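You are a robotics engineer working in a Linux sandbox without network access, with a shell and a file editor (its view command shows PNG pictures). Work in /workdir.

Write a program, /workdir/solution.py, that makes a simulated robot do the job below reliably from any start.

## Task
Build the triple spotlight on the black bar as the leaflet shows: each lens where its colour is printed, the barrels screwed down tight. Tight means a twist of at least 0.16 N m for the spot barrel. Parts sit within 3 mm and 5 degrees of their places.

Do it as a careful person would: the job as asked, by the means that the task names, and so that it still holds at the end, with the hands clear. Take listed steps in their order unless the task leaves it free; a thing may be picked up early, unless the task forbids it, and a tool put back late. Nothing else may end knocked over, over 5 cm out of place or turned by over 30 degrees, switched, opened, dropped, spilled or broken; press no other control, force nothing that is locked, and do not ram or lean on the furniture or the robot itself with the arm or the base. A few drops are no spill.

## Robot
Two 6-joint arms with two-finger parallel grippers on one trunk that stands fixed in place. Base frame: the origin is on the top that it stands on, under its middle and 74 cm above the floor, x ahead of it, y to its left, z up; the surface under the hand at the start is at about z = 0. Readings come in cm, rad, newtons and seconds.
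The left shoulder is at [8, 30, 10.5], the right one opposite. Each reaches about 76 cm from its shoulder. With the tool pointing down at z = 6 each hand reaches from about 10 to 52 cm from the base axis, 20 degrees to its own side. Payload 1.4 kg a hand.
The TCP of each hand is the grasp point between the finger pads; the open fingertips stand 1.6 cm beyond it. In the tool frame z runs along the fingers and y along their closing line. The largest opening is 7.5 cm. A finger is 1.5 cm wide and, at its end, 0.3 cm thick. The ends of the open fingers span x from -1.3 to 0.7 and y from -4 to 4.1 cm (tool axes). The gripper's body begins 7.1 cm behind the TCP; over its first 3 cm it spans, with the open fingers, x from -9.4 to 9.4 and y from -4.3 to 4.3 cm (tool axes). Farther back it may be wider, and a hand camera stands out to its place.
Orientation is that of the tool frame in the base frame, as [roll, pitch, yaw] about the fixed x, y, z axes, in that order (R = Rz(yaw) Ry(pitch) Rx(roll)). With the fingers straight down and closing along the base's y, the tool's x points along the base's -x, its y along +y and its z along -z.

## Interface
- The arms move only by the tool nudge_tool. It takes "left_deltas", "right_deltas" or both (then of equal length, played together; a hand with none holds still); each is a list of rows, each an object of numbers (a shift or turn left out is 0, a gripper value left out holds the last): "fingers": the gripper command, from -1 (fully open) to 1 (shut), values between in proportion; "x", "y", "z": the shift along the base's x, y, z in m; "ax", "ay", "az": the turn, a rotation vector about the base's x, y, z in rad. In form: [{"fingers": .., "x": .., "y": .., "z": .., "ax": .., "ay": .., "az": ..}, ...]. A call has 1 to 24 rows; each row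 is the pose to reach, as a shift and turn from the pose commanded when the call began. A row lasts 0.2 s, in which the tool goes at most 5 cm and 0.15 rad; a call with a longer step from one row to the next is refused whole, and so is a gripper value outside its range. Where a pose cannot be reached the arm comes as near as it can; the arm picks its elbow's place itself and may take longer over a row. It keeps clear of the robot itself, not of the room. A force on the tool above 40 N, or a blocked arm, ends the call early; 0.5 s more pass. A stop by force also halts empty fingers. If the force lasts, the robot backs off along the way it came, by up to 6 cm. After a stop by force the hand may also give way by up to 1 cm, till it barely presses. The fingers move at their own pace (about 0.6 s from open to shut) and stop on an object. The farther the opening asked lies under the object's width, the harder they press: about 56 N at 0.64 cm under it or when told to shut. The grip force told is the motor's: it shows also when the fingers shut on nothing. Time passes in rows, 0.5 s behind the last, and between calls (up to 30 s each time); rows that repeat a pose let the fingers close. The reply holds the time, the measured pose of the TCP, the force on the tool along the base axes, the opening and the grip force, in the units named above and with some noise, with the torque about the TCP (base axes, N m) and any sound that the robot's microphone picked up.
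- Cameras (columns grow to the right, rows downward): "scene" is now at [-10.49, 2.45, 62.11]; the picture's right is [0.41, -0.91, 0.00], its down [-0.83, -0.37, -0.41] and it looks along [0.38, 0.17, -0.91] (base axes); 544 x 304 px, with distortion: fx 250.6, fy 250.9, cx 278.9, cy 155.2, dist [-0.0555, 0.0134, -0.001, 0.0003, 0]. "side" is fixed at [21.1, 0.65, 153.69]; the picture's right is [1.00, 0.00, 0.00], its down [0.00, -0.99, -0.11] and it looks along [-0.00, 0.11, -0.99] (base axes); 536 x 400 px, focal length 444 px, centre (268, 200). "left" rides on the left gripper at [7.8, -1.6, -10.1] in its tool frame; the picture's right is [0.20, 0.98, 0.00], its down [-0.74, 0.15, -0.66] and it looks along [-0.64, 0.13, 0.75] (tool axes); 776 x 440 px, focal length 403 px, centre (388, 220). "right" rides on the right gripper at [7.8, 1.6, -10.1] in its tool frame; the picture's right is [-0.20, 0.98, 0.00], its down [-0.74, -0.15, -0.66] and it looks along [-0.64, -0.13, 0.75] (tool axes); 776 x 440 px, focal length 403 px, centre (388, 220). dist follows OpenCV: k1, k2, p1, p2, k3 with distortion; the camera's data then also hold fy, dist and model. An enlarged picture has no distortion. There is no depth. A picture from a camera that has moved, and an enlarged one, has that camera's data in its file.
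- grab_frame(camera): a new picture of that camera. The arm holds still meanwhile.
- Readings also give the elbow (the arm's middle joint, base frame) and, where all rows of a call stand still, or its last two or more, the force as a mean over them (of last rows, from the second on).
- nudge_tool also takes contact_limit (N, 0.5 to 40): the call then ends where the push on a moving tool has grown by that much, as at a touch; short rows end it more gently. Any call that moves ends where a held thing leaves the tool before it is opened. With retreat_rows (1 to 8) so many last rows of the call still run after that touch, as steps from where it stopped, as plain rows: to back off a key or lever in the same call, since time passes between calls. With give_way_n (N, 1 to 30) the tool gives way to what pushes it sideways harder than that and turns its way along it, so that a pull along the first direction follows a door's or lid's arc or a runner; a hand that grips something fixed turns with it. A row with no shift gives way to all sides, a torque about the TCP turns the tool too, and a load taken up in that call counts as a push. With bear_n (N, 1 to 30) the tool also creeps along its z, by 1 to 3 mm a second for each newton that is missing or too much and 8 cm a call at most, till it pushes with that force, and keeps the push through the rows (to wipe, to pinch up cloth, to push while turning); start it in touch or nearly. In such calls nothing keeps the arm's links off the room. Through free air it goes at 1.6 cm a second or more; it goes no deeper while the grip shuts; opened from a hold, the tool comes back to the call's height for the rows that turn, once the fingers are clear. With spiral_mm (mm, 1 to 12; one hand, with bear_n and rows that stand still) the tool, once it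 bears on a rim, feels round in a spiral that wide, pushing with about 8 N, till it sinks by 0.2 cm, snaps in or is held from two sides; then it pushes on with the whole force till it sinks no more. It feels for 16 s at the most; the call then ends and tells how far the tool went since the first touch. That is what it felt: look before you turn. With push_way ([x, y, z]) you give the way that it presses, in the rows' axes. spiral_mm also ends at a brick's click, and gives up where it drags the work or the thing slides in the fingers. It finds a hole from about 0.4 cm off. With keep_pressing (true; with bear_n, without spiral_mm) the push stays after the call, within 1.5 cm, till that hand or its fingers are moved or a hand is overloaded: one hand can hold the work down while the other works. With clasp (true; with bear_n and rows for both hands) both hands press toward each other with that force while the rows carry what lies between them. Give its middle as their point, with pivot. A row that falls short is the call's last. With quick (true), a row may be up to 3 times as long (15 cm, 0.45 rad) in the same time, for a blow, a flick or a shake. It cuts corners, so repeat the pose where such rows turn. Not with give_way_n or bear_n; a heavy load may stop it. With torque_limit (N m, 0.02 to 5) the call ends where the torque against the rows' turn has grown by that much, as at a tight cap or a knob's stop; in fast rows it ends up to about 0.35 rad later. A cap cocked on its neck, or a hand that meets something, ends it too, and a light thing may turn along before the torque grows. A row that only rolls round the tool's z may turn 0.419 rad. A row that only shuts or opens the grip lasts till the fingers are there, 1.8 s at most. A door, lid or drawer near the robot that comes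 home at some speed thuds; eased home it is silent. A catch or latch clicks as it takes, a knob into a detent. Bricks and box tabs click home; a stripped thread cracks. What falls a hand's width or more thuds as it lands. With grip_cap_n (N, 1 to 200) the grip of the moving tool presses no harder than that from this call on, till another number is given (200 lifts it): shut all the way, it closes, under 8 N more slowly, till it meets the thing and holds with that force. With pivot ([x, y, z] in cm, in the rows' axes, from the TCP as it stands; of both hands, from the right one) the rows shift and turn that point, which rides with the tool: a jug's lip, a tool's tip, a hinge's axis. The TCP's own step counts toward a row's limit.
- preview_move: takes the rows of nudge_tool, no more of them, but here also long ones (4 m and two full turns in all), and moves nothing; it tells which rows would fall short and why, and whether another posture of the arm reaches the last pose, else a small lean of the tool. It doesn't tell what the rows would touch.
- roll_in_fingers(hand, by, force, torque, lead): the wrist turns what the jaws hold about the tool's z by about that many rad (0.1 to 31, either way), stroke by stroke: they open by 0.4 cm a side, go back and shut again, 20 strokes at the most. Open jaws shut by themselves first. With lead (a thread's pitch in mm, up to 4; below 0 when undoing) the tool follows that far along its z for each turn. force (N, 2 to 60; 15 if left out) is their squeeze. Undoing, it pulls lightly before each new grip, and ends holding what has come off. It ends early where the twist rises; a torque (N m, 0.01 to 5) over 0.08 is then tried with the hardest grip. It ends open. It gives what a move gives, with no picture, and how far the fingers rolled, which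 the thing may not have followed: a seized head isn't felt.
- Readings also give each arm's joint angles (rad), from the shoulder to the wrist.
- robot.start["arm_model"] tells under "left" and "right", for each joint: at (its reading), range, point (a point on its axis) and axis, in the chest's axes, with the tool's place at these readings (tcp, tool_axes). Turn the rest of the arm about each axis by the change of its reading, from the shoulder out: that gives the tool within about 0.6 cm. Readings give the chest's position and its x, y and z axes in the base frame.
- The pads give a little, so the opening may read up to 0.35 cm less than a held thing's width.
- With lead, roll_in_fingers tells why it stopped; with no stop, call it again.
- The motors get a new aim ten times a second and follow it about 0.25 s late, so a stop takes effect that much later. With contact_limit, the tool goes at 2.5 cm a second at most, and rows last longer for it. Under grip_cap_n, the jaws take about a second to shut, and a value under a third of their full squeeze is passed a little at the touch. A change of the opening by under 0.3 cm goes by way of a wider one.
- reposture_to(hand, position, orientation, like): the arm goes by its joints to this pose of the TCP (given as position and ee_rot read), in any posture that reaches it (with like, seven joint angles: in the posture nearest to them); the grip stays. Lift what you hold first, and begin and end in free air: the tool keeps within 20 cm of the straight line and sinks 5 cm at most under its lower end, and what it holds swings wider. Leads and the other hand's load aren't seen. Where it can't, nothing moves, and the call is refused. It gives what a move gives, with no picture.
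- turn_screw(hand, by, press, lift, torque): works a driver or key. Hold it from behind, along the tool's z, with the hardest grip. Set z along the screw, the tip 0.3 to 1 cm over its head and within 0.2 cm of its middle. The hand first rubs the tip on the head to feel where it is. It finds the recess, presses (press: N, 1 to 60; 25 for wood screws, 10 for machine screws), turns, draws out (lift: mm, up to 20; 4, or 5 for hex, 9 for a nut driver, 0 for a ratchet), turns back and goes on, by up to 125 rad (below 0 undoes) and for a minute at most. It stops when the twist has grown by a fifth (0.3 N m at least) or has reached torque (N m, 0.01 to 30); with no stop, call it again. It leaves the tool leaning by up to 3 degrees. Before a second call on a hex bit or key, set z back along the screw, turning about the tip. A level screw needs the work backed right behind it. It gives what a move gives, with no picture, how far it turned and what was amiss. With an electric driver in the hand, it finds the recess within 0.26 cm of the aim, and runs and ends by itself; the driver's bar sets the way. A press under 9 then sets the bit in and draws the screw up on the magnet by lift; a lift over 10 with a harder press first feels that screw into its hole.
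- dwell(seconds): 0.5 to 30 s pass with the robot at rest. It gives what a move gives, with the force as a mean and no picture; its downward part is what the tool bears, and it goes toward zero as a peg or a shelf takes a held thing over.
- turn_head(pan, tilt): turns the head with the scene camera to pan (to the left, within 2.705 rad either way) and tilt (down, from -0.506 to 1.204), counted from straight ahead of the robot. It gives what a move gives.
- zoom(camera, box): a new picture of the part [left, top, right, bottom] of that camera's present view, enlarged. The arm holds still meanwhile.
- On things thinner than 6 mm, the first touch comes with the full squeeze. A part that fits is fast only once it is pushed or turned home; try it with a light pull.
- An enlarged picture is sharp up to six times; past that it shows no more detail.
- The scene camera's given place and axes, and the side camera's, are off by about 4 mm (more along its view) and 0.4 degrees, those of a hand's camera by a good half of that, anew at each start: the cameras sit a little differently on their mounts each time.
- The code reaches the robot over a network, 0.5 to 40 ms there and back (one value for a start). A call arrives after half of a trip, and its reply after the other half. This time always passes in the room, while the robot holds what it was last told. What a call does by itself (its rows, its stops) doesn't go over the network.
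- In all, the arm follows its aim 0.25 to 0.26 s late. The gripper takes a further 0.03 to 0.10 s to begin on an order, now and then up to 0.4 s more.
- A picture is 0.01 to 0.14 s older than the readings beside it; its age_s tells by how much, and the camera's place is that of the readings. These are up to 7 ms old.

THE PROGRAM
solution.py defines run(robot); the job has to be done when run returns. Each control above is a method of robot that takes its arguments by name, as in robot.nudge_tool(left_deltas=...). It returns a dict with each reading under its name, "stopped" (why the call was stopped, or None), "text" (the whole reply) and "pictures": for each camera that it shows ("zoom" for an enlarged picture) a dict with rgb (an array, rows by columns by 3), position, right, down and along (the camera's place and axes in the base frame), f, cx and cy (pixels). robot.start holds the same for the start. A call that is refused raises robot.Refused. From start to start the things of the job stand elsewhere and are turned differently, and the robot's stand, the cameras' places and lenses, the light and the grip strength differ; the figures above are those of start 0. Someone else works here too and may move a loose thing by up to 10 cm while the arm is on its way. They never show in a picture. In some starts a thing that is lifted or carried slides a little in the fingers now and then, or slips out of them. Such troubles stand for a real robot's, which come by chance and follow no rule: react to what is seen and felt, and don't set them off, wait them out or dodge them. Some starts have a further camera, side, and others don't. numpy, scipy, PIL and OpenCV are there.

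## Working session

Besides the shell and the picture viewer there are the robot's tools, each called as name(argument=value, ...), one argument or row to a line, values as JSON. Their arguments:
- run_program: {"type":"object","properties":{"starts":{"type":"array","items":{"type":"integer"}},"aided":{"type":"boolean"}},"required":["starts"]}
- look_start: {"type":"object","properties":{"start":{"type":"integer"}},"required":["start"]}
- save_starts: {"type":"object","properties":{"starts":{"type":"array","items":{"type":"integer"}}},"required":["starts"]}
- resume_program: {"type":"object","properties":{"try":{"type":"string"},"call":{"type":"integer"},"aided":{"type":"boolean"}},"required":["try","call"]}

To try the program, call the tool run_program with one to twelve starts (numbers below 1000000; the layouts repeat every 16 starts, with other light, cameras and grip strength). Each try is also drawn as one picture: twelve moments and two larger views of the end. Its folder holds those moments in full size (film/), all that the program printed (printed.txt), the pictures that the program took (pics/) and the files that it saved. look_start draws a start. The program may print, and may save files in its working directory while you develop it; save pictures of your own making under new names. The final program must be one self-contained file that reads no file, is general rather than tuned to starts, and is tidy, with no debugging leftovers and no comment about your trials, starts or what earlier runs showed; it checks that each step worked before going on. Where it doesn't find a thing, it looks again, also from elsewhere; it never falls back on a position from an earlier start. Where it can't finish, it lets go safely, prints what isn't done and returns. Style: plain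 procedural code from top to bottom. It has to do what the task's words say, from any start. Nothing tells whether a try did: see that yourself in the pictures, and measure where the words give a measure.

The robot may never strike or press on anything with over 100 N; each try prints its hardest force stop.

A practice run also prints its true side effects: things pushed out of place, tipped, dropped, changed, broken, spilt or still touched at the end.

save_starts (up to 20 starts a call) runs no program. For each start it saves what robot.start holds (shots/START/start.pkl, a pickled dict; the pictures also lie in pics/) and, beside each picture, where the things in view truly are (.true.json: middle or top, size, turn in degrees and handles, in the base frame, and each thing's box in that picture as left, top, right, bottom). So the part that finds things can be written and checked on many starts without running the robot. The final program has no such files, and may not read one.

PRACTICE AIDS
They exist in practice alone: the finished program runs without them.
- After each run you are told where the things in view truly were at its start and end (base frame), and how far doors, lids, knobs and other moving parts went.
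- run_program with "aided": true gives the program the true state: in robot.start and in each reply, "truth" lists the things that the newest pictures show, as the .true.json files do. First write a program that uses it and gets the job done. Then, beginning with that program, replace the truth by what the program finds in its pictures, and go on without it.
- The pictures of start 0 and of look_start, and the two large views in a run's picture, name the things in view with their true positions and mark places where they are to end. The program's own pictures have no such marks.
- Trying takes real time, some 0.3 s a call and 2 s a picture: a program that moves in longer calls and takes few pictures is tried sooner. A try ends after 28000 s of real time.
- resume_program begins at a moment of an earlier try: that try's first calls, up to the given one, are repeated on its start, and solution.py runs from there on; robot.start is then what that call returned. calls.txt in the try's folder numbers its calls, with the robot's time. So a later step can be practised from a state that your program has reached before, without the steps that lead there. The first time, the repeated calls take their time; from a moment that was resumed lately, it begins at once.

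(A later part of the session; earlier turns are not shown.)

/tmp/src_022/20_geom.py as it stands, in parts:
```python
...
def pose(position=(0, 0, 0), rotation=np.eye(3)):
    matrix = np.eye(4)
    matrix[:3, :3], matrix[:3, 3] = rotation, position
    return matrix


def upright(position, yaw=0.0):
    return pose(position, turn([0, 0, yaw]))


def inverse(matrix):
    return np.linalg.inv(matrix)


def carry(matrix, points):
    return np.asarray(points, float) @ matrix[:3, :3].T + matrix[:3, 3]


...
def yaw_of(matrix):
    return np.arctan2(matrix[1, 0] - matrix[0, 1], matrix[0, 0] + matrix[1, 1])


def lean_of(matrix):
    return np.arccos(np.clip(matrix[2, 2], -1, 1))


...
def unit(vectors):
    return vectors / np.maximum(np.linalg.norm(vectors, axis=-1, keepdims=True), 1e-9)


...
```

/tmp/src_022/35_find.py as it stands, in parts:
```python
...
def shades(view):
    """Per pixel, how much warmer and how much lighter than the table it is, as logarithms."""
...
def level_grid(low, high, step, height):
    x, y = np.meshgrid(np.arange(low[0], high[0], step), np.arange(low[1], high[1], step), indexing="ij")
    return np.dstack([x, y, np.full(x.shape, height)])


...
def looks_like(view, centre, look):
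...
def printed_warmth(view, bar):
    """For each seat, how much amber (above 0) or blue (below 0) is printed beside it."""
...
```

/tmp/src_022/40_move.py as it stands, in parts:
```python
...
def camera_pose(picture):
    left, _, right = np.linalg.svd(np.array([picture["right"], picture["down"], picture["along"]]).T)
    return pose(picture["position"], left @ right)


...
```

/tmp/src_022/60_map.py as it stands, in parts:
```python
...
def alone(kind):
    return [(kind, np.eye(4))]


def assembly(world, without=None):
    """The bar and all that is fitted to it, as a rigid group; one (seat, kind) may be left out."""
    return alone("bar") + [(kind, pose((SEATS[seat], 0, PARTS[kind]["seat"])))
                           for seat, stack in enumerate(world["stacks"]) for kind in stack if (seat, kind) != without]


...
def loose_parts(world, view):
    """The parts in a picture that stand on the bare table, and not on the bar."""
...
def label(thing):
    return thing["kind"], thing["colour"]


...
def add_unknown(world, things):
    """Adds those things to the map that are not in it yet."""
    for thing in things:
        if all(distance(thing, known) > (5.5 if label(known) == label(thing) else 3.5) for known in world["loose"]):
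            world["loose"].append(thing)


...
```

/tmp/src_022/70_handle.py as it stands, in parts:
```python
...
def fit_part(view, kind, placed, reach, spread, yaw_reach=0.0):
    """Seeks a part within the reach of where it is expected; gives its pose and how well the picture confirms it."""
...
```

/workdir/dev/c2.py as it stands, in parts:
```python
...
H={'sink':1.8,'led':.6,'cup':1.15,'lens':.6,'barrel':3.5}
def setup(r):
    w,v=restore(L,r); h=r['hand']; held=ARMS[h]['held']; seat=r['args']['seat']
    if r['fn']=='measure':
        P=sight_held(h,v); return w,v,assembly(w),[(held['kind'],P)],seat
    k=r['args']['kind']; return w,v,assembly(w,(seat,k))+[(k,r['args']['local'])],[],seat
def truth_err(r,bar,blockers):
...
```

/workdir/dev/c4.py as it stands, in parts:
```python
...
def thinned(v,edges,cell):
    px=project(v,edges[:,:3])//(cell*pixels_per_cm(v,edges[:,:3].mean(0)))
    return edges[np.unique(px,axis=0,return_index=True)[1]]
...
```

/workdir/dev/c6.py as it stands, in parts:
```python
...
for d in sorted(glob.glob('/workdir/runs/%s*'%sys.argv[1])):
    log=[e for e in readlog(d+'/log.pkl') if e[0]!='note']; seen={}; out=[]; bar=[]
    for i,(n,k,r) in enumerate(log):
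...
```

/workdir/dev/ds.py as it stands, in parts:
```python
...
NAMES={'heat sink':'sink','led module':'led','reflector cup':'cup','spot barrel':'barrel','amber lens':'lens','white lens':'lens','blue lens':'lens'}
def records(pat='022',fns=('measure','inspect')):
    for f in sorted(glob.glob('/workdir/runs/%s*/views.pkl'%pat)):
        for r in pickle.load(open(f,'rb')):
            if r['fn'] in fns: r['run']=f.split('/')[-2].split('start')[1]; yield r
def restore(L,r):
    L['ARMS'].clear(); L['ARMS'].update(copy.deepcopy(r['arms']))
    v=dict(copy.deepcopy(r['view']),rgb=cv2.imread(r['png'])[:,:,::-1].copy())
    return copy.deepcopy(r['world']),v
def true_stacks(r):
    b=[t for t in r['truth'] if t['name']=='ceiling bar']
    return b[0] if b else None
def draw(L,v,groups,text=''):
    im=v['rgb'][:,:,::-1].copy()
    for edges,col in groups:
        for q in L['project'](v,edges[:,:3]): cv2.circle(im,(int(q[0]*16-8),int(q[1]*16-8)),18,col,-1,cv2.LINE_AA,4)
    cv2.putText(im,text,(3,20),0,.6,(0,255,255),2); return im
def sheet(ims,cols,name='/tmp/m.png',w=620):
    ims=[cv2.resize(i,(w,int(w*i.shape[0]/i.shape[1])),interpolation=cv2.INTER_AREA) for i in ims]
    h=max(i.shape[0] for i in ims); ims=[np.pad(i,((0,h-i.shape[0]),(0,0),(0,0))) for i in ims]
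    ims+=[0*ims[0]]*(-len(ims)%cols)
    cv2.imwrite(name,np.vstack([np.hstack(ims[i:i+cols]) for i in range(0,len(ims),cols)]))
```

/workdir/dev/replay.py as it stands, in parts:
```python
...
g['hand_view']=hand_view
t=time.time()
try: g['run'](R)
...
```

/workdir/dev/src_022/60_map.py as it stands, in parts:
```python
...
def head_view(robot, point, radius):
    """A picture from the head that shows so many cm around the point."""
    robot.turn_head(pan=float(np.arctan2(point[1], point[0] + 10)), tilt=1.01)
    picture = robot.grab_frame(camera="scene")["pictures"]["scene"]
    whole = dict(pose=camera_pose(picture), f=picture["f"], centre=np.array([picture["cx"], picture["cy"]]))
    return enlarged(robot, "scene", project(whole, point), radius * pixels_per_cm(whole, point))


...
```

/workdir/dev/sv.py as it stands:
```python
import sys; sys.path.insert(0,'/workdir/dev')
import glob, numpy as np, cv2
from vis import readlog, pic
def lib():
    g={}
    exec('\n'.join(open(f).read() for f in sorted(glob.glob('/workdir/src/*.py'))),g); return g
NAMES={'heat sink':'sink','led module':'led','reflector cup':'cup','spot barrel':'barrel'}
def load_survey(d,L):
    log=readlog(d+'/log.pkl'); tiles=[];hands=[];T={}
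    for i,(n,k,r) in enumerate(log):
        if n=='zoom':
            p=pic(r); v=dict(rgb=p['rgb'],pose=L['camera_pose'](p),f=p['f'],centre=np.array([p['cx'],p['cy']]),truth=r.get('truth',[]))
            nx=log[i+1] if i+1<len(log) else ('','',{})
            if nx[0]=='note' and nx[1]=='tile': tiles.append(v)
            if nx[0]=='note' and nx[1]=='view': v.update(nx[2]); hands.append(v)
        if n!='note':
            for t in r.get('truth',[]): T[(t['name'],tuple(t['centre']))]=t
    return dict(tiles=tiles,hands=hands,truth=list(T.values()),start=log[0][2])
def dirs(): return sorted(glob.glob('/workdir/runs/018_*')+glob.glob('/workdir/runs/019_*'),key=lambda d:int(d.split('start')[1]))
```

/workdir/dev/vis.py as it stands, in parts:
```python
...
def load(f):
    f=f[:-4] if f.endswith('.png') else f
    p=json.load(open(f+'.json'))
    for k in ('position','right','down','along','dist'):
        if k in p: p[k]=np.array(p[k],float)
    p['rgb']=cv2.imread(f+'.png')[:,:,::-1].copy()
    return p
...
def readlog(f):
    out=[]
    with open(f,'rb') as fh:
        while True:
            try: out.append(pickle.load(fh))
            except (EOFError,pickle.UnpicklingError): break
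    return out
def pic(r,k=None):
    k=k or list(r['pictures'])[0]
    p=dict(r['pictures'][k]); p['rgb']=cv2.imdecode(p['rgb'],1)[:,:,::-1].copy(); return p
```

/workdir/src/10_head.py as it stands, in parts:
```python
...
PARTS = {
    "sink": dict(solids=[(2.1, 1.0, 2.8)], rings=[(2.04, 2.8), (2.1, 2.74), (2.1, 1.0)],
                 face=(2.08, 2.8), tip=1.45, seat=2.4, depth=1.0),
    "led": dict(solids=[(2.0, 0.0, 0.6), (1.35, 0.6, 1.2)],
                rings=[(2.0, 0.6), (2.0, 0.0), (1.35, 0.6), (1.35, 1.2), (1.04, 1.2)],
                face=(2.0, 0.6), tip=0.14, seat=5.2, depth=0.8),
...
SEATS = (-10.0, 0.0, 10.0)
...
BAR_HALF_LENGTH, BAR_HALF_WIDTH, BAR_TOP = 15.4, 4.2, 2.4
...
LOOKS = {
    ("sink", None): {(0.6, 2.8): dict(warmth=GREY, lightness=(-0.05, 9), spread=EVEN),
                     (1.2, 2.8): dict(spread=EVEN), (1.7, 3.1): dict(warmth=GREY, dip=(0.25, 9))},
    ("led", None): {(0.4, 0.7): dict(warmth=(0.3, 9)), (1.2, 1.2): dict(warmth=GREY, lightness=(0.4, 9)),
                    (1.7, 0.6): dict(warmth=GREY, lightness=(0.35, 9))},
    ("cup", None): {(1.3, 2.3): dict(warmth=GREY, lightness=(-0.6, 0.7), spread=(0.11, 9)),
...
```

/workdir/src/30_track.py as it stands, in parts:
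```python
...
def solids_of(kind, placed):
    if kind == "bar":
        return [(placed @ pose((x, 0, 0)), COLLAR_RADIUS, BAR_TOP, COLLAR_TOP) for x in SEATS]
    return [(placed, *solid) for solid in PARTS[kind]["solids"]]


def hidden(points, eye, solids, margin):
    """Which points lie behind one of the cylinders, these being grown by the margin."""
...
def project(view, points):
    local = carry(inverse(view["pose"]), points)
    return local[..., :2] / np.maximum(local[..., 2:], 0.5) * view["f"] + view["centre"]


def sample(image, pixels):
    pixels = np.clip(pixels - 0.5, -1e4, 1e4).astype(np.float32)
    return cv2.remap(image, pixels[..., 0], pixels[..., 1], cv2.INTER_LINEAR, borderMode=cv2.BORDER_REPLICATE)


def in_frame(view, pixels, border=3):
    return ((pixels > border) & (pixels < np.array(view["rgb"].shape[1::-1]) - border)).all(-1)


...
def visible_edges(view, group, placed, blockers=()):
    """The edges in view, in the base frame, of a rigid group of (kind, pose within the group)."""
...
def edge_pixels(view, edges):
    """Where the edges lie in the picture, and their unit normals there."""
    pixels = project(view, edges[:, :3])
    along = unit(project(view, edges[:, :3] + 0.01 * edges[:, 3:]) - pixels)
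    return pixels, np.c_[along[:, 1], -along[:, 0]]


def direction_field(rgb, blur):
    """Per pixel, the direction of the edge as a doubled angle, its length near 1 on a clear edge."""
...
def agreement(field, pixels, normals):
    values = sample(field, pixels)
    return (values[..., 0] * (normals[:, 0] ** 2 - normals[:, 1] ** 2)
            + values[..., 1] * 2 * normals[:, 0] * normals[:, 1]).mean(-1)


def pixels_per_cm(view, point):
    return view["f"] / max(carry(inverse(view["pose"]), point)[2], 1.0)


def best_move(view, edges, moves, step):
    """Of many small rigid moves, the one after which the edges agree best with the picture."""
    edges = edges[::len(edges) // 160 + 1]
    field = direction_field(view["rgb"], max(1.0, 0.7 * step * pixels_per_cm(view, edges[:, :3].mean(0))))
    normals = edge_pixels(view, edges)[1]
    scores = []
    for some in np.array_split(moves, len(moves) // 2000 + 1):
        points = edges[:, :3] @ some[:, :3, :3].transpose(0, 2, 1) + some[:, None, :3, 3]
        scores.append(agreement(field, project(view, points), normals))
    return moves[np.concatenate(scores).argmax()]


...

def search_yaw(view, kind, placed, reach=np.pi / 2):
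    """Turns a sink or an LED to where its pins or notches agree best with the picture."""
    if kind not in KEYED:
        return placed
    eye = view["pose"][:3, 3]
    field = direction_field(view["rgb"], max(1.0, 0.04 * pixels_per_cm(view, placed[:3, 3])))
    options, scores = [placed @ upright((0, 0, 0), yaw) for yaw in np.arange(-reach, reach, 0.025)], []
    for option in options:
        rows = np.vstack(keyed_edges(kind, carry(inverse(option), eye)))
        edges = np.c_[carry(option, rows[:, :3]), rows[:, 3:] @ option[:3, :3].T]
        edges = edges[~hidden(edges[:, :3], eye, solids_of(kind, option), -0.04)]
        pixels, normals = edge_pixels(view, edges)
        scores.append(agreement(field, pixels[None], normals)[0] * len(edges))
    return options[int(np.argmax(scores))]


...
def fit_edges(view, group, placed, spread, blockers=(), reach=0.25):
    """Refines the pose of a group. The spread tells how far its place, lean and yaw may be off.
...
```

```bash
cd /workdir; sed -e "s#^t=time.time()#s0=g['settle']; MS=[]\ndef settle(robot,hand,tool,height=0.8):\n    r=s0(robot,hand,tool,height); MS.append((R.n,sys._getframe(1).f_code.co_name,(g['tool_now'](hand)-tool)[:3,3])); return r\ng['settle']=settle\nt=time.time()#" -e "s#^pickle.dump(out.*#pickle.dump(MS,open('/tmp/ms_%s.pkl'%d[-2:],'wb'))#" dev/replay.py > dev/replay2.py; (for s in 57 49 58; do OMP_NUM_THREADS=1 python3 dev/replay2.py runs/022_start$s; done > /tmp/r2.log 2>&1 &) ; grep -h "stroke" runs/022_start49/trace.txt | cut -c1-150 | head -30; grep -c "stroke " runs/022_start5[0-3]/trace.txt; grep -h plan_strokes runs/022_start5[0-3]/trace.txt
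```

```text
 496   plan_strokes right 0.0 25
 508   stroke False 0.05 [(-24.0, 6.3)]
 516   stroke False 0.09 [(165.0, 6.2)]
 524   stroke False 0.1 [(-2.0, 6.2)]
 532   stroke False 0.09 [(-173.0, 6.1)]
 540   stroke False 0.09 [(20.0, 6.0)]
 548   stroke False 0.08 [(-150.0, 5.9)]
 556   stroke False 0.25 [(144.0, 5.9)]
 587   plan_strokes right 0.0 25
 601   stroke False 0.26 [(144.0, 5.9)]
 632   plan_strokes right 0.0 25
 646   stroke False 0.26 [(144.0, 5.9)]
 653   stroke True 0.7 [(144.0, 5.9)]
 697   plan_strokes right 0.0 25
 710   stroke False 0.07 [(-80.0, 6.3), (144.0, 5.9)]
 718   stroke False 0.12 [(110.0, 6.2), (144.0, 5.9)]
 726   stroke False 0.1 [(-60.0, 6.2), (144.0, 5.9)]
 734   stroke False 0.09 [(129.0, 6.1), (144.0, 5.9)]
 742   stroke False 0.1 [(-41.0, 6.0), (144.0, 5.9)]
 750   stroke False 0.06 [(149.0, 5.9), (144.0, 5.9)]
 757   stroke False 0.42 [(89.0, 5.9), (144.0, 5.9)]
 764   stroke True 0.49 [(89.0, 5.9), (144.0, 5.9)]
 796   plan_strokes left 0.0 25
 830   plan_strokes left 0.0 25
 844   stroke False 0.08 [(95.0, 6.3), (89.0, 5.9), (144.0, 5.9)]
 852   stroke False 0.05 [(-73.0, 6.2), (89.0, 5.9), (144.0, 5.9)]
 860   stroke False 0.1 [(115.0, 6.2), (89.0, 5.9), (144.0, 5.9)]
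 868   stroke False 0.04 [(-54.0, 6.1), (89.0, 5.9), (144.0, 5.9)]
 876   stroke False 0.06 [(134.0, 6.0), (89.0, 5.9), (144.0, 5.9)]
 884   stroke False 0.07 [(-36.0, 5.9), (89.0, 5.9), (144.0, 5.9)]
runs/022_start50/trace.txt:29
runs/022_start51/trace.txt:24
runs/022_start52/trace.txt:24
runs/022_start53/trace.txt:24
 444   plan_strokes right 0.0 25
 546   plan_strokes left 0.1 22
 578   plan_strokes left 0.1 19
 609   plan_strokes left 0.2 22
 641   plan_strokes left 0.1 19
 674   plan_strokes left 0.1 16
 807   plan_strokes left 0.2 19
 597   plan_strokes right 0.0 25
 700   plan_strokes right 0.0 25
 804   plan_strokes right 0.0 25
 522   plan_strokes right 0.0 25
 625   plan_strokes right 0.0 25
 754   plan_strokes right 0.0 25
 489   plan_strokes right 0.0 25
 587   plan_strokes right 0.0 25
 698   plan_strokes right 0.0 25
```

```bash
cd /workdir; python3 - <<'E'
p='src/30_track.py'; s=open(p).read()
a=s.index('def best_move('); b=s.index('def search_yaw(')
s=s[:a]+'''def thinned(view, edges, spacing):
    """Edges spread evenly over the picture, about so many cm apart."""
    cells = project(view, edges[:, :3]) // (spacing * pixels_per_cm(view, edges[:, :3].mean(0)))
    return edges[np.unique(cells, axis=0, return_index=True)[1]]


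def rigid_moves(shifts, turns, centre):
    moves = np.tile(np.eye(4), (len(shifts), 1, 1))
    moves[:, :3, :3] = Rotation.from_rotvec(turns).as_matrix()
    moves[:, :3, 3] = shifts + centre - moves[:, :3, :3] @ centre
    return moves


def ranking(view, edges, moves, blur):
    """Sorts many small rigid moves by how well the edges then agree with the picture, the best first."""
    edges = edges[::len(edges) // 200 + 1]
    field = direction_field(view["rgb"], max(1.0, blur * pixels_per_cm(view, edges[:, :3].mean(0))))
    normals = edge_pixels(view, edges)[1]
    scores = []
    for some in np.array_split(moves, len(moves) // 2000 + 1):
        points = edges[:, :3] @ some[:, :3, :3].transpose(0, 2, 1) + some[:, None, :3, 3]
        scores.append(agreement(field, project(view, points), normals))
    return np.argsort(-np.concatenate(scores))


def search_shift(view, edges, reach, depth_reach):
    """The best shift across and along the line of sight."""
    if len(edges) < 20:
        return np.eye(4)
    sight = unit(edges[:, :3].mean(0) - view["pose"][:3, 3])
    across = unit(np.cross(sight, view["pose"][:3, 1]))
    step = max(reach / 20, 0.05)
    grid = np.arange(-reach, reach + 1e-6, step)
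    depths = np.linspace(-depth_reach, depth_reach, 2 * int(depth_reach / 0.45) + 3)
    shifts = np.stack(np.meshgrid(grid, grid, depths), -1).reshape(-1, 3) @ [across, np.cross(sight, across), sight]
    moves = rigid_moves(shifts, 0 * shifts, np.zeros(3))
    return moves[ranking(view, edges, moves, 0.7 * step)[0]]


def search_moves(view, edges, centre, doubt):
    """A few likely moves within a doubt of so many cm and rad, from a scatter that is narrowed stage by stage."""
    if len(edges) < 20:
        return []
    scatter = np.random.default_rng(0).normal
    tries = scatter(size=(int(25000 * doubt[0]), 6)) * np.repeat(doubt, 3)
    for blur in np.geomspace(max(doubt[0] / 5, 0.08), 0.06, 2 + int(3 * doubt[0])):
        moves = rigid_moves(tries[:, :3], tries[:, 3:], centre)
        best = ranking(view, thinned(view, edges, 2 * blur), moves, blur)[:200]
        steps = scatter(size=(6000, 6)) * blur * np.repeat((1, min(0.12, 2 * doubt[1] / doubt[0])), 3)
        tries = np.vstack([tries[best], np.repeat(tries[best], 30, axis=0) + steps])
    kept = []
    for index, option in zip(best, tries * np.repeat((1, 8), 3)):
        if all(np.linalg.norm(option - other) > 0.5 for _, other in kept):
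            kept.append((index, option))
    return [moves[index] for index, _ in kept[:4]]


'''+s[b:]
open(p,'w').write(s)
E
cat > dev/c7.py <<'E'
"""close views: old narrow search vs scatter search; stats of z and apparent height"""
from c2 import *
def locate(v,g,bar,bl,seat,doubt):
    M=search_moves(v,visible_edges(v,g,bar,bl),carry(bar,(SEATS[seat],0,4.)),doubt)
    return max([fit_edges(v,g,m@bar,(2*doubt[0],doubt[1],doubt[1]),bl) for m in M],key=lambda f:f[1],default=(bar,0.))
def narrow(v,g,bar,bl,seat,reach=.3):
    middle = carry(bar, (SEATS[seat], 0, max(local[2, 3] for _, local in g) + 1.0))
    edges = visible_edges(v, g, bar, bl)
    bar = search_shift(v, edges[np.linalg.norm(edges[:, :2] - middle[:2], axis=1) < 5.5], reach, min(reach, 1.8))@bar
    return fit_edges(v, g, bar, (.5,.01,.01), bl, 0.25)
def rel(r,v,bar,kind,P,seat):
    place=bar@pose((SEATS[seat],0,PARTS[kind]['seat'])); o=inverse(place)@P; eye=carry(inverse(place),v['pose'][:3,3])
    f=unit(eye[:2]); return o[2,3],o[2,3]-o[:2,3]@eye[:2]*eye[2]/(eye[:2]@eye[:2]),-o[:2,3]@f,o[0,3]*f[1]-o[1,3]*f[0],lean_of(o)
def true_z(r,kind,P):
    c=carry(P,(0,0,H[kind])); tp=[t for t in r['truth'] if NAMES.get(t['name'])==kind]
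    if not tp: return np.nan,np.nan
    t=min(tp,key=lambda t:np.linalg.norm(np.array(t['centre'])-c))
    return t['centre'][2]-{'sink':4.2,'led':5.8,'cup':7.1,'lens':8.4,'barrel':5.9}[kind],t['tilt']
if __name__=='__main__':
    R=[r for r in records() if r['args']['reach']<1 and r['caller'] in('slide_in','slip_over')]; out=[]
    for r in R:
        try: w,v,g,bl,seat=setup(r)
        except Setback: continue
        kind,P=bl[0]; t=time.time(); a=narrow(v,g,w['bar'],bl,seat); t1=time.time(); b=locate(v,g,w['bar'],bl,seat,(.2,.01)); t2=time.time()
        out.append((r['run'],r['n'],kind,true_z(r,kind,P),[(f[1],truth_err(r,f[0],bl),*rel(r,v,f[0],kind,P,seat)) for f in (a,b)],t1-t,t2-t1))
    pickle.dump(out,open('/tmp/c7.pkl','wb'))
E
cd dev; time OMP_NUM_THREADS=1 python3 c7.py; cat > c8.py <<'E'
import pickle,numpy as np
np.set_printoptions(precision=1,suppress=True,linewidth=200)
O=pickle.load(open('/tmp/c7.pkl','rb')); print(len(O),np.mean([o[5:] for o in O],0))
for kind,depth in (('sink',1.),('led',.8),('cup',.5),('lens',.4),('barrel',.5)):
    for name,test in (('seated',lambda z:z<.05),('between',lambda z:.05<z<depth-.15),('rim',lambda z:depth-.15<z<depth+.15)):
        S=[o for o in O if o[2]==kind and test(o[3][0])]
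        if not S: continue
        for m in (0,1):
            A=np.array([o[4][m] for o in S]); A[:,1:6]*=10; A[:,6]*=57.3; A[:,0]*=10
            print(kind,name,len(S),'conf',np.percentile(A[:,0],(0,10,50)),'z',np.percentile(A[:,2],(0,10,50,90,100)),'zapp',np.percentile(A[:,3],(0,10,50,90,100)),'side',np.abs(A[:,5]).max().round(1),'lean',A[:,6].max().round(1))
E
python3 c8.py
```

```text
313 [0.2 0.3]
sink seated 38 conf [8.1 8.6 9.4] z [-1.7 -0.9 -0.1  0.8  1.1] zapp [-0.9 -0.3  0.3  0.8  1.7] side 1.1 lean 2.2
sink seated 38 conf [8.  8.6 9.5] z [-1.6 -1.1 -0.2  0.7  1.8] zapp [-0.9 -0.2  0.4  0.9  1.8] side 0.9 lean 2.1
sink between 34 conf [8.1 8.6 9.5] z [0.5 3.2 5.  7.4 8.8] zapp [0.7 3.1 5.4 7.9 8. ] side 0.5 lean 2.3
sink between 34 conf [8.  8.7 9.5] z [0.5 2.9 5.  7.4 8.7] zapp [0.7 3.1 5.5 7.9 8. ] side 0.5 lean 2.5
sink rim 5 conf [7.9 8.  9.3] z [6.6 7.1 8.  8.8 9.4] zapp [2.7 2.9 3.4 6.3 6.4] side 2.1 lean 1.4
sink rim 5 conf [8.2 8.2 9.1] z [7.6 7.8 8.2 8.9 9.4] zapp [2.6 2.9 3.4 6.5 6.7] side 1.9 lean 1.5
led seated 28 conf [6.8 7.8 8.8] z [-1.  -0.4 -0.1  1.3  1.9] zapp [-2.1 -1.4 -0.1  1.1  1.4] side 1.1 lean 1.5
led seated 28 conf [7.2 7.8 8.9] z [-1.  -0.4 -0.1  1.4  1.9] zapp [-2.2 -1.4 -0.2  1.1  1.4] side 1.1 lean 1.7
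led between 34 conf [7.1 8.2 8.5] z [-0.1  1.4  2.3  3.4  5.6] zapp [-0.5  0.7  1.9  3.4  3.8] side 2.1 lean 13.4
led between 34 conf [7.2 8.1 8.6] z [-0.1  1.1  2.4  3.4  5.8] zapp [-0.5  0.6  1.9  3.4  3.8] side 2.2 lean 13.4
led rim 1 conf [8.9 8.9 8.9] z [8.2 8.2 8.2 8.2 8.2] zapp [9.8 9.8 9.8 9.8 9.8] side 1.7 lean 0.2
led rim 1 conf [9. 9. 9.] z [8.2 8.2 8.2 8.2 8.2] zapp [9.8 9.8 9.8 9.8 9.8] side 1.8 lean 0.2
cup seated 29 conf [6.2 7.4 7.9] z [-1.3 -1.2 -0.2  0.9  1.4] zapp [-2.5 -2.  -0.6  1.1  1.2] side 1.7 lean 2.1
cup seated 29 conf [7.3 7.5 7.9] z [-1.4 -1.2 -0.2  0.8  0.8] zapp [-2.4 -2.1 -0.6  1.1  1.2] side 1.8 lean 2.1
cup between 6 conf [6.6 6.7 7.4] z [-1.4 -0.9  0.2  1.5  2.1] zapp [-0.2 -0.1  0.7  2.6  3.7] side 0.7 lean 1.5
cup between 6 conf [6.7 7.  7.6] z [-1.4 -1.  -0.4  0.8  0.9] zapp [-1.3 -0.7 -0.   2.5  3.8] side 0.8 lean 1.1
cup rim 4 conf [7.5 7.6 8.1] z [3.5 3.5 3.6 5.1 5.7] zapp [0.4 0.4 1.4 3.1 3.4] side 2.3 lean 1.5
cup rim 4 conf [7.4 7.6 8.2] z [3.5 3.6 3.7 4.1 4.2] zapp [0.1 0.2 1.4 3.1 3.4] side 2.3 lean 1.6
lens seated 47 conf [6.  6.6 7.2] z [-4.1 -0.9  0.7  1.7  2.2] zapp [-3.7 -3.  -0.5  0.3  1.1] side 1.5 lean 4.2
lens seated 47 conf [6.1 6.4 7.3] z [-4.1 -1.3  0.2  1.4  1.9] zapp [-4.7 -3.2 -1.1  0.4  1. ] side 2.0 lean 4.2
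lens between 21 conf [6.2 6.6 7.2] z [-1.5  0.3  1.   2.6  3.3] zapp [-1.7 -1.4  0.6  1.4  1.8] side 1.5 lean 3.2
lens between 21 conf [6.4 6.5 7.1] z [-1.4  0.3  1.   2.6  3.2] zapp [-1.8 -1.2  0.5  1.3  1.5] side 1.4 lean 3.2
lens rim 5 conf [6.7 6.8 6.9] z [2.  2.4 3.2 4.  4.1] zapp [1.7 1.9 3.4 4.2 4.4] side 3.6 lean 1.7
lens rim 5 conf [6.5 6.5 6.6] z [2.  2.3 3.  3.7 4.1] zapp [1.6 1.8 2.7 4.  4. ] side 3.4 lean 1.8
barrel rim 18 conf [6.2 6.7 7.6] z [3.5 3.8 4.4 4.9 6.7] zapp [-2.6  3.7  4.9  5.9  7. ] side 1.0 lean 2.9
barrel rim 18 conf [6.3 6.8 7.6] z [3.6 4.  4.4 4.9 5.2] zapp [-2.6  3.2  5.1  6.9  7.2] side 0.9 lean 2.9
real	2m33.738s
user	2m21.987s
sys	0m9.903s
```

```bash
cd /workdir/dev; cat > c9.py <<'E'
from c7 import *
R=[r for r in records() if r['args']['reach']<1 and r['fn']=='inspect' and r['caller']=='mount' and r['args']['kind']!='barrel']; S=collections.defaultdict(list)
for r in R:
    w,v,g,bl,seat=setup(r); kind,local=g[-1]
    bar,c=locate(v,g,w['bar'],[],seat,(.25,.01))
    P,c1=fit_part(v,kind,bar@local,0.6,(0.4,0.06,0.06))
    bar2,c2=fit_edges(v,g[:-1],bar,(.2,.005,.005),[(kind,P)],0.15)
    tz=true_z(r,kind,P); a=rel(r,v,bar,kind,P,seat); b=rel(r,v,bar2,kind,P,seat)
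    row=[c*10,c1*10,c2*10]+[x for q in (a,b) for x in (q[0]*10,np.hypot(q[2],q[3])*10,q[4]*57.3)]
    if tz[0]>.05 or b[0]>.22 or row[7]>2.5 or row[8]>4 or min(row[:3])<5.5: print(r['run'],r['n'],kind,np.array(tz),np.array(row))
    else: S[kind].append(row)
for k,A in S.items(): print(k,len(A),np.min(A,0),np.max(A,0))
E
OMP_NUM_THREADS=1 python3 c9.py; cat /tmp/r2.log; python3 - <<'E'
import pickle,glob,numpy as np
np.set_printoptions(precision=2,suppress=True)
for f in glob.glob('/tmp/ms_*.pkl'):
    M=pickle.load(open(f,'rb')); n=np.array([np.linalg.norm(m[2]) for m in M]); print(f,len(M),np.percentile(n,(50,90,97)),[(m[0],m[1],m[2]) for m in M if np.linalg.norm(m[2])>.45])
E
```

```text
51 170 sink [0. 0.] [ 7.8  8.4  8.9 -2.2  3.2  5.8 -2.   2.9  5.7]
53 97 sink [0. 0.] [ 8.3  8.4  9.6 -1.2  2.2  4.3 -1.   2.   4.3]
53 390 lens [0. 0.] [6.1 9.1 6.1 1.1 1.6 0.5 2.6 1.4 0.5]
57 605 lens [-1.4  0. ] [  5.5   6.8   5.9 -13.6   2.7   3.6 -13.5   2.7   3.5]
57 714 lens [0. 0.] [7.7 7.2 7.7 0.5 0.4 4.1 0.5 0.1 4.4]
59 132 sink [0. 0.] [ 8.   8.7  8.3 -2.   3.4  5.  -2.   3.1  5.7]
59 439 lens [0. 0.] [7.3 9.4 6.8 2.7 1.  1.7 2.5 1.2 1.8]
59 456 lens [0. 0.] [6.8 9.5 6.7 2.3 2.2 1.6 2.8 1.8 1.7]
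59 489 lens [0. 0.] [7.6 9.2 7.  2.6 1.1 2.1 2.6 1.3 2. ]
59 550 lens [-1.4  0. ] [  5.5   9.    5.6 -11.6   0.6   2.2 -11.6   0.6   2.1]
59 565 lens [-1.4  0. ] [  5.5   8.9   5.8 -11.4   1.3   1.7 -11.4   1.3   1.6]
61 377 cup [0. 0.] [5.6 8.5 5.5 4.6 1.1 2.  3.6 0.5 1.8]
sink 30 [ 6.9  7.9  6.5 -2.3  0.2  0.2 -2.1  0.2  0.1] [9.5 9.6 9.9 1.9 2.5 3.7 1.9 2.4 3.7]
led 30 [ 6.7  7.9  5.9 -1.1  0.1  0.1 -1.2  0.1  0.2] [8.9 9.2 9.2 2.1 2.1 2.7 1.8 2.3 2. ]
cup 26 [ 6.4  8.3  6.2 -2.5  0.1  0.2 -2.4  0.2  0.3] [9.1 9.9 9.8 2.5 2.4 1.5 1.9 2.5 1.6]
lens 20 [ 6.1  7.   5.7 -1.9  0.6  0.3 -1.9  0.5  0.1] [8.3 9.8 7.8 1.9 2.5 3.  1.9 2.3 3.5]
Looking again, as a sink was lost from sight.
Looking again, as the fingers missed a led.
Looking again, as the bar is no longer where it was.
Looking again, as the bar is no longer where it was.
Looking again, as the bar is no longer where it was.
Looking again, as the bar is no longer where it was.
Looking again, as the bar is no longer where it was.
Looking again, as the bar is no longer where it was.
Looking again, as the bar is no longer where it was.
The spotlight is built and its barrels are tight.
/tmp/ms_57.pkl 170 [0.17 0.59 1.29] [(105, 'pick_up', array([ 0.56,  0.15, -0.08])), (299, 'pick_up', array([0.19, 0.1 , 1.13])), (301, 'pick_up', array([0.34, 0.07, 2.55])), (303, 'pick_up', array([1.82, 0.28, 1.25])), (305, 'pick_up', array([1.24, 0.25, 1.03])), (307, 'pick_up', array([1.03, 0.19, 0.92])), (349, 'pick_up', array([-0.07, -0.04,  0.79])), (351, 'pick_up', array([0.49, 0.08, 0.71])), (353, 'pick_up', array([0.21, 0.06, 0.41])), (355, 'pick_up', array([0.39, 0.1 , 0.39])), (427, 'pick_up', array([ 0.18, -0.12,  0.78])), (453, 'pick_up', array([ 0.16,  0.06, -0.47])), (497, 'pick_up', array([ 0.2 ,  0.01, -0.8 ])), (575, 'set_down',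 array([ 0.09, -0.21,  1.27])), (612, 'pick_up', array([0.39, 0.3 , 0.15])), (621, 'line_up', array([-0.33, -0.43, -0.34])), (700, 'line_up', array([ 0.17, -0.01,  1.19])), (705, 'line_up', array([ 0.02,  0.02, -0.54])), (715, 'mount', array([-0.05,  0.06,  0.58])), (720, 'line_up', array([-0.1 , -0.03,  0.7 ])), (730, 'line_up', array([ 0.06, -0.1 ,  1.14])), (734, 'line_up', array([ 0.03, -0.  , -0.57])), (1013, 'line_up', array([ 0.34, -0.05, -0.48])), (1218, 'pick_up', array([-0.17,  0.19, -1.73])), (1222, 'pick_up', array([-0.03, -0.03,  0.55])), (1224, 'pick_up', array([ 0.05, -0.03,  0.58])), (1240, 'line_up', array([ 0.08, -0.01,  0.48]))]
```

```bash
cd /workdir/dev; cat > c10.py <<'E'
"""collects head views of the bar (zoom right after grab_frame scene) with truth"""
from ds import *
from vis import readlog,pic
L=lib(); globals().update({k:v for k,v in L.items() if not k.startswith('__')})
out=[]
for d in sorted(glob.glob('/workdir/runs/02[0-2]*')):
    log=[e for e in readlog(d+'/log.pkl') if e[0]!='note']
    for i,(n,k,r) in enumerate(log):
        if n=='zoom' and log[i-1][0]=='grab_frame' and r.get('truth'):
            p=pic(r); v=dict(rgb=p['rgb'],pose=camera_pose(p),f=p['f'],centre=np.array([p['cx'],p['cy']]))
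            tb=[t for t in r['truth'] if t['name']=='ceiling bar']
            if not tb: continue
            B=upright(np.array(tb[0]['centre'])*[1,1,0],np.radians(tb[0]['yaw'])); stacks=[[],[],[]]; cols=[None]*3
            T={}
            for q in log[max(1,i-30):i+1]:
                for t in q[2].get('truth',[]): T[t['name'],round(t['centre'][0]),round(t['centre'][1])]=t
            for s in range(3):
                here=[t for t in r['truth'] if t['name'] in NAMES and np.linalg.norm(carry(inverse(B),t['centre'])[:2]-[SEATS[s],0])<1.5 and t['centre'][2]>3.8]
                if here:
                    top=max(list(PARTS).index(NAMES[t['name']]) for t in here); stacks[s]=list(PARTS)[:top+1]
            out.append(dict(run=d[-2:],n=i,view=v,bar=B,stacks=stacks))
pickle.dump(out,open('/tmp/c10.pkl','wb')); print(len(out))
E
OMP_NUM_THREADS=1 python3 c10.py; cat > c11.py <<'E'
from ds import *
L=lib(); globals().update({k:v for k,v in L.items() if not k.startswith('__')})
np.set_printoptions(precision=2,suppress=True,linewidth=200)
D=pickle.load(open('/tmp/c10.pkl','rb')); ims=[]; last=None
for o in D:
    v=o['view']; g=assembly(o); bar=o['bar']
    bar=search_shift(v,visible_edges(v,g,bar),2.,.5)@bar; bar,c=fit_edges(v,g,bar,(.7,.01,.04),reach=.4); o['fit']=upright(bar[:3,3]*[1,1,0],yaw_of(bar)); o['raw']=bar; o['conf']=c
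    if o['run']!=last:
        last=o['run']; row=[]
        for x in SEATS:
            strip=level_grid((-2.4,2.8),(2.4,3.95),0.07,BAR_TOP).reshape(-1,3)
            pts=carry(bar,np.vstack([strip,strip*[1,-1,1]])+[x,0,0]); px=project(v,pts)
            seen=in_frame(v,px)&~hidden(pts,v['pose'][:3,3],solids_of('bar',bar),.25)
            sh=sample(shades(v),px[None])[0][seen]; row.append(sh)
        ref=np.median(np.vstack(row),0)
        print(o['run'],'%.2f'%c,ref,'old',np.array(printed_warmth(v,o['fit'])),'hi',np.array([np.percentile(s[:,0]-ref[0],92) for s in row]),'lo',np.array([np.percentile(s[:,0]-ref[0],8) for s in row]))
        if len(ims)<8 and o['run'] in ('63','49','57','33','61','62','54','58'): ims.append(draw(L,v,[],o['run']))
pickle.dump(D,open('/tmp/c11.pkl','wb')); sheet(ims,2,w=544); print(np.sort([o['conf'] for o in D]))
E
OMP_NUM_THREADS=1 python3 c11.py
```

```text
84
32 0.99 [-0.42 -0.23] old [ 0.1   0.   -0.15] hi [0.78 0.02 0.01] lo [-0.01 -0.01 -0.49]
33 0.79 [-0.45 -0.33] old [ 0.21  0.   -0.26] hi [0.93 0.03 0.01] lo [-0.01 -0.02 -0.59]
37 0.92 [-0.45 -0.37] old [ 0.17  0.   -0.25] hi [0.85 0.03 0.02] lo [-0.   -0.03 -0.58]
38 0.86 [-0.45 -0.34] old [ 0.2   0.   -0.27] hi [0.91 0.03 0.02] lo [-0.02 -0.02 -0.6 ]
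39 0.82 [-0.46 -0.33] old [ 0.23  0.   -0.27] hi [0.99 0.06 0.01] lo [-0.01 -0.01 -0.61]
40 0.95 [-0.46 -0.36] old [ 0.17  0.   -0.11] hi [0.89 0.03 0.  ] lo [-0.01 -0.01 -0.51]
42 0.91 [-0.46 -0.35] old [ 0.18  0.   -0.22] hi [0.87 0.03 0.02] lo [-0.01 -0.02 -0.58]
49 0.82 [-0.45 -0.34] old [ 0.21  0.   -0.25] hi [0.92 0.03 0.01] lo [-0.01 -0.01 -0.58]
50 0.93 [-0.44 -0.35] old [0.13 0.09 0.03] hi [0.92 0.04 0.  ] lo [-0.01 -0.01 -0.6 ]
51 0.89 [-0.46 -0.35] old [ 0.2   0.   -0.28] hi [0.93 0.03 0.01] lo [-0.01 -0.02 -0.61]
52 0.96 [-0.45 -0.35] old [ 0.23  0.   -0.23] hi [0.98 0.03 0.02] lo [-0.01 -0.02 -0.65]
53 0.89 [-0.45 -0.36] old [ 0.22  0.   -0.29] hi [0.94 0.03 0.02] lo [-0.01 -0.02 -0.65]
54 0.90 [-0.44 -0.33] old [ 0.22  0.   -0.27] hi [0.94 0.03 0.02] lo [-0.01 -0.02 -0.61]
57 0.88 [-0.45 -0.33] old [0.15 0.11 0.09] hi [0.88 0.03 0.  ] lo [-0.01 -0.01 -0.54]
58 0.87 [-0.45 -0.35] old [ 0.22  0.   -0.25] hi [0.95 0.03 0.02] lo [-0.01 -0.02 -0.63]
59 0.95 [-0.44 -0.32] old [ 0.18  0.   -0.26] hi [0.85 0.02 0.01] lo [-0.01 -0.02 -0.6 ]
61 0.91 [-0.45 -0.35] old [ 0.22  0.   -0.29] hi [0.99 0.03 0.02] lo [-0.02 -0.02 -0.66]
62 0.82 [-0.46 -0.36] old [ 0.21  0.   -0.14] hi [1.   0.05 0.01] lo [-0.02 -0.01 -0.57]
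63 0.90 [-0.45 -0.37] old [0.08 0.08 0.05] hi [0.83 0.02 0.01] lo [-0.01 -0.01 -0.58]
[0.66 0.67 0.67 0.67 0.68 0.71 0.72 0.72 0.73 0.73 0.73 0.74 0.74 0.74 0.74 0.74 0.74 0.75 0.75 0.76 0.76 0.76 0.77 0.77 0.78 0.78 0.78 0.79 0.79 0.79 0.8  0.8  0.81 0.81 0.82 0.82 0.82 0.82 0.82
 0.82 0.83 0.83 0.83 0.83 0.84 0.84 0.84 0.84 0.84 0.85 0.85 0.85 0.85 0.85 0.85 0.85 0.85 0.85 0.86 0.86 0.86 0.86 0.87 0.88 0.88 0.88 0.89 0.89 0.89 0.89 0.89 0.9  0.9  0.9  0.9  0.91 0.91 0.92
 0.93 0.93 0.95 0.95 0.96 0.99]
```

View /tmp/m.png

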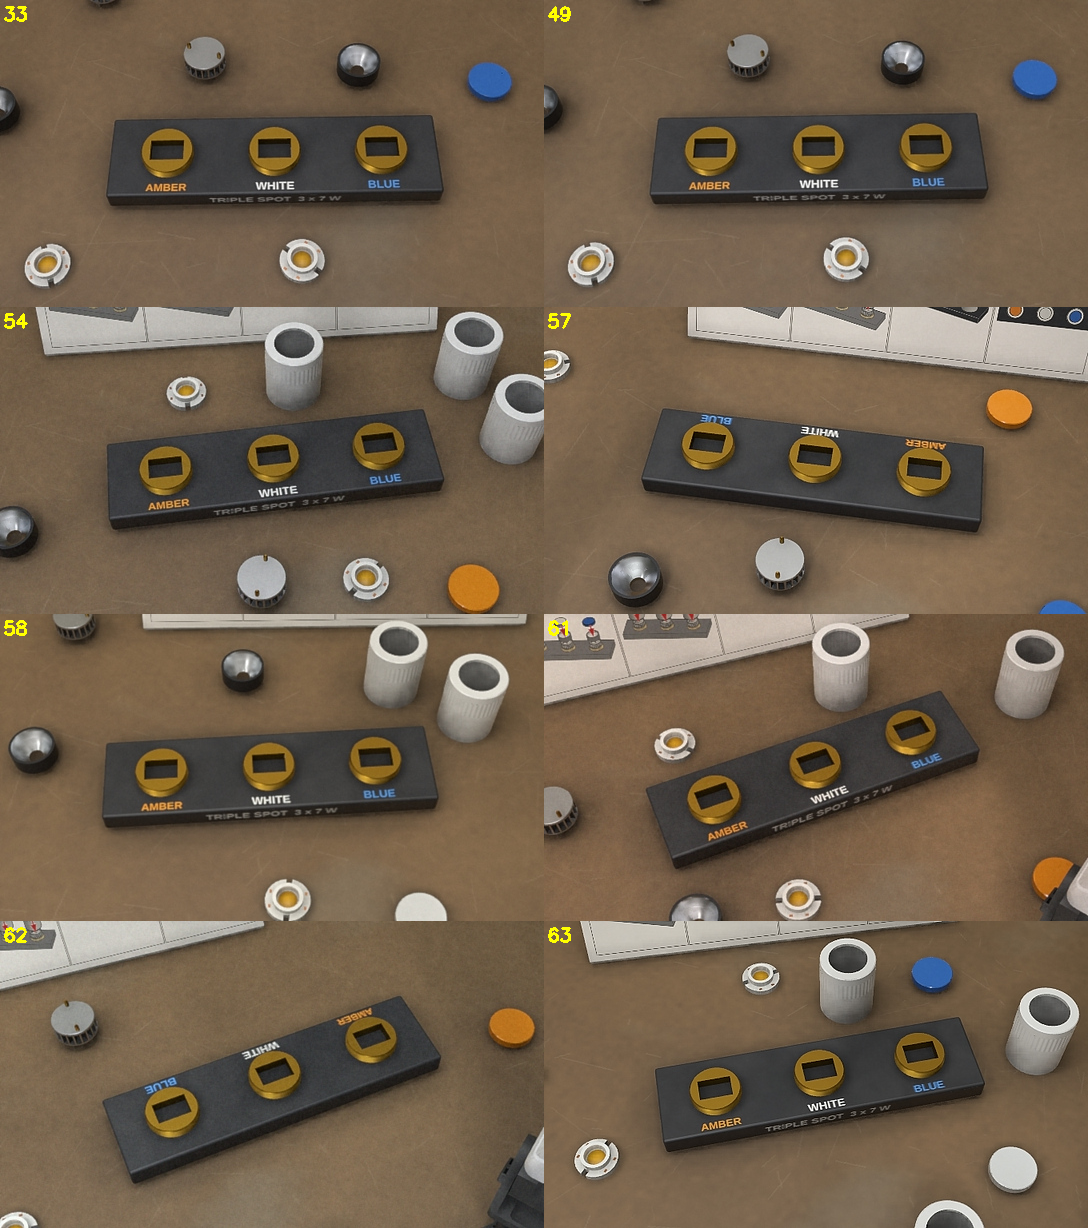

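```bash
cd /workdir/dev; cat > c12.py <<'E'
from ds import *
import collections
L=lib(); globals().update({k:v for k,v in L.items() if not k.startswith('__')})
np.set_printoptions(precision=2,suppress=True,linewidth=200)
D=pickle.load(open('/tmp/c11.pkl','rb')); C=collections.Counter(); why=collections.Counter(); ims=[]
for o in D:
    v=o['view']; bar=o['raw']
    for s in range(3):
        top=o['stacks'][s][-1] if o['stacks'][s] else None
        got=tuple(k for (k,c),look in LOOKS.items() if looks_like(v,carry(bar,(SEATS[s],0,PARTS[k]['seat'])),look))
        C[top,got]+=1
        if top and top not in got and top!='lens':
            for place,ranges in LOOKS[top,None].items():
                if not looks_like(v,carry(bar,(SEATS[s],0,PARTS[top]['seat'])),{place:ranges}): why[top,place]+=1
    if o['n']>300 and len(ims)<8 and np.random.rand()<.2: ims.append(draw(L,v,[],o['run']))
for k in sorted(C,key=str): print(k,C[k])
print(why); sheet(ims,2,w=544)
E
OMP_NUM_THREADS=1 python3 c12.py
```

```text
('barrel', ('lens',)) 13
('barrel', ()) 9
('cup', ('cup',)) 32
('led', ('led',)) 30
('lens', ('lens',)) 42
('lens', ()) 5
('sink', ('sink',)) 39
(None, ('cup',)) 1
(None, ()) 81
Counter({('barrel', (1.2, 7.0)): 22})
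```

```bash
cd /workdir; grep -n "slipped" runs/02[0-2]*/trace.txt | grep -v "!! mount\|!! pick_up\|!! set_down" | cut -c1-200; for d in $(grep -l "slipped" runs/02[0-2]*/trace.txt); do echo $d; grep -B7 -m1 "slipped" $d | cut -c1-250; done; python3 - <<'E'
import pickle,glob,numpy as np
np.set_printoptions(precision=2,suppress=True)
for f in ['/tmp/ms_49.pkl','/tmp/ms_58.pkl']:
    M=pickle.load(open(f,'rb')); n=np.array([np.linalg.norm(m[2]) for m in M]); print(f,len(M),np.percentile(n,(50,90,97)),[(m[0],m[1][:4],m[2].round(1).tolist()) for m in M if np.linalg.norm(m[2])>.6])
E
```

```text
runs/022_start53/trace.txt:58: 116   !! withdraw a sink slipped out of the left hand []
runs/022_start49/trace.txt
 111   sight_loose True [sink 0.85,sink 0.85] change [-0.5  0.1  0.  -0.   0.   0.2] bias [ 0.6  2.4  2.9 -1.3]
 113   sight_loose True [sink 0.86,sink 0.84] change [-0.  -0.3 -0.  -0.   0.   0.1] bias [ 0.6  2.3  2.9 -1. ]
 115   sight_loose True [sink 0.83,sink 0.84] change [-0.   0.1  0.   0.  -0.  -0.1] bias [ 0.7  2.3  2.9 -0.8]
 117   sight_loose True [sink 0.85,sink 0.85] change [-0.2  0.1  0.   0.   0.   0.1] bias [ 0.6  2.2  2.9 -0.6]
 118   grip True 4.06
 119  mount 
 120   send left {} F [-0.8, -0.8, 0.5] M [-0.03, -0.04, -0.01] stopped in row 16 (left hand): the held thing left the tool; the commanded pose is now the measured one ['heard: thud', 'stopped in row 16 (left hand): the held thing left the tool; the 
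 120   !! mount a sink slipped out of the left hand []
runs/022_start50/trace.txt
  42   sight_loose True [sink 0.72,sink 0.72] change [ 7.   6.9  0.  -0.  -0.   0.3] bias [ 1.4 -0.1  0.   1.3]
  42  approach True
  42  pick_up 
  44   sight_loose True [sink 0.78,sink 0.79] change [-3.7  0.2  0.  -0.   0.   0.8] bias [ 1.3  1.7 -0.   0.2]
  46   sight_loose True [sink 0.83,sink 0.84] change [ 0.6  0.1  0.  -0.  -0.  -0. ] bias [ 1.2  1.5 -0.  -0.4]
  47   grip True 4.09
  48   send left {} F [0.1, -0.2, 0.5] M [0.0, -0.01, 0.01] stopped in row 6 (left hand): the held thing left the tool; the commanded pose is now the measured one ['stopped in row 6 (left hand): the held thing left the tool; the commanded pose is now
  48   !! pick_up a sink slipped out of the left hand []
runs/022_start53/trace.txt
 105   sight_loose True [sink 0.70,sink 0.71] change [-0.1 -0.4  0.   0.  -0.  -0.8] bias [-1.4 -0.8  1.7 -3.4]
 106   grip True 4.1
 107  mount 
 111    !! measure the bar is no longer where it was [sink 0.77,bar 0.48,sink 0.78,bar 0.47]
 111   !! mount the bar is no longer where it was []
 111  withdraw 
 116   send left {} F [1.5, -0.6, 0.4] M [0.0, 0.02, 0.02] stopped in row 20 (left hand): the held thing left the tool; the commanded pose is now the measured one ['stopped in row 20 (left hand): the held thing left the tool; the commanded pose is no
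 116   !! withdraw a sink slipped out of the left hand []
runs/022_start54/trace.txt
 210   sight_loose True [led 0.85,led 0.85] change [-0.9  2.3 -0.   0.   0.   0.3] bias [ 1.5  0.4  0.  -6.5]
 212   sight_loose True [led 0.86,led 0.86] change [-0.4  1.  -0.  -0.   0.   0.1] bias [ 1.5  0.4  0.  -6.6]
 214   sight_loose True [led 0.88,led 0.88] change [ 0.3 -0.2  0.  -0.  -0.  -0. ] bias [ 1.4  0.4 -0.  -7. ]
 216   sight_loose True [led 0.89,led 0.88] change [ 0.1 -0.2 -0.   0.   0.   0. ] bias [ 1.5  0.4 -0.  -6.9]
 217   grip True 3.88
 218  mount 
 219   send right {} F [0.1, -2.5, -0.4] M [-0.04, -0.03, 0.05] stopped in row 12 (right hand): the held thing left the tool; the commanded pose is now the measured one ['heard: thud', 'stopped in row 12 (right hand): the held thing left the tool; th
 219   !! mount a led slipped out of the right hand []
/tmp/ms_49.pkl 117 [0.13 0.46 0.78] [(155, 'pick', [-0.2, -0.2, -1.2]), (157, 'pick', [0.3, 0.2, 1.5]), (404, 'line', [0.1, 0.1, -0.6]), (419, 'pick', [0.2, 0.2, 0.6]), (437, 'line', [0.1, 0.1, 0.7]), (770, 'pick', [-0.2, 0.0, -1.3]), (779, 'line', [0.1, -0.1, -0.8])]Traceback (most recent call last):
  File "<stdin>", line 4, in <module>
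FileNotFoundError: [Errno 2] No such file or directory: '/tmp/ms_58.pkl'
```

```bash
cd /workdir; grep -n -B3 "is taken" runs/022_start54/trace.txt | cut -c1-330 | head -20; cd dev; cat > c13.py <<'E'
from ds import *
L=lib(); globals().update({k:v for k,v in L.items() if not k.startswith('__')})
ims=[]
for r in records(fns=('set_down',)):
    w,v=restore(L,r); w['overhang']=np.full((1,1),-10,np.float32)
    seen=loose_parts(w,v); n=len(w['loose']); add_unknown(w,seen)
    print(r['run'],r['n'],[(label(t),t['pose'][:2,3].round(1).tolist()) for t in w['loose'][n:]])
    if len(w['loose'])>n: ims.append(draw(L,v,[(visible_edges(v,alone(t['kind']),t['pose']),(0,255,0)) for t in w['loose'][n:]],r['run']))
sheet(ims[:4],2,w=600)
E
OMP_NUM_THREADS=1 python3 c13.py
```

```text
288- 553  survey 
289- 576  survey [bar 0.74] ['blue', 'white', 'amber'] [316.6 -61.    0.    0.    0.   89.5] [('barrel', 42, -9), ('barrel', 33, -30), ('barrel', 41, -27), ('lens', 17, -22)] {}
290- 576  set_down 
291: 578   !! set_down the spot chosen for a lens is taken []
--
310- 633  survey 
311- 656  survey [bar 0.73] ['blue', 'white', 'amber'] [319.8 -61.1   0.    0.    0.   89.7] [('barrel', 42, -9), ('barrel', 33, -30), ('barrel', 41, -27), ('lens', 17, -22)] {}
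312- 656  set_down 
313: 658   !! set_down the spot chosen for a lens is taken []
51 331 []
51 394 []
51 473 []
52 118 []
52 380 []
54 578 [(('lens', 'white'), [33.8, -46.4])]
54 608 []
54 658 [(('sink', None), [33.1, -45.5])]
54 688 []
54 737 []
54 1011 []
54 1086 []
54 1167 []
54 1241 []
54 1271 []
57 437 []
57 574 []
57 678 []
57 796 []
57 845 []
57 894 []
57 1148 []
57 1205 []
58 152 []
59 522 []
62 130 []
```

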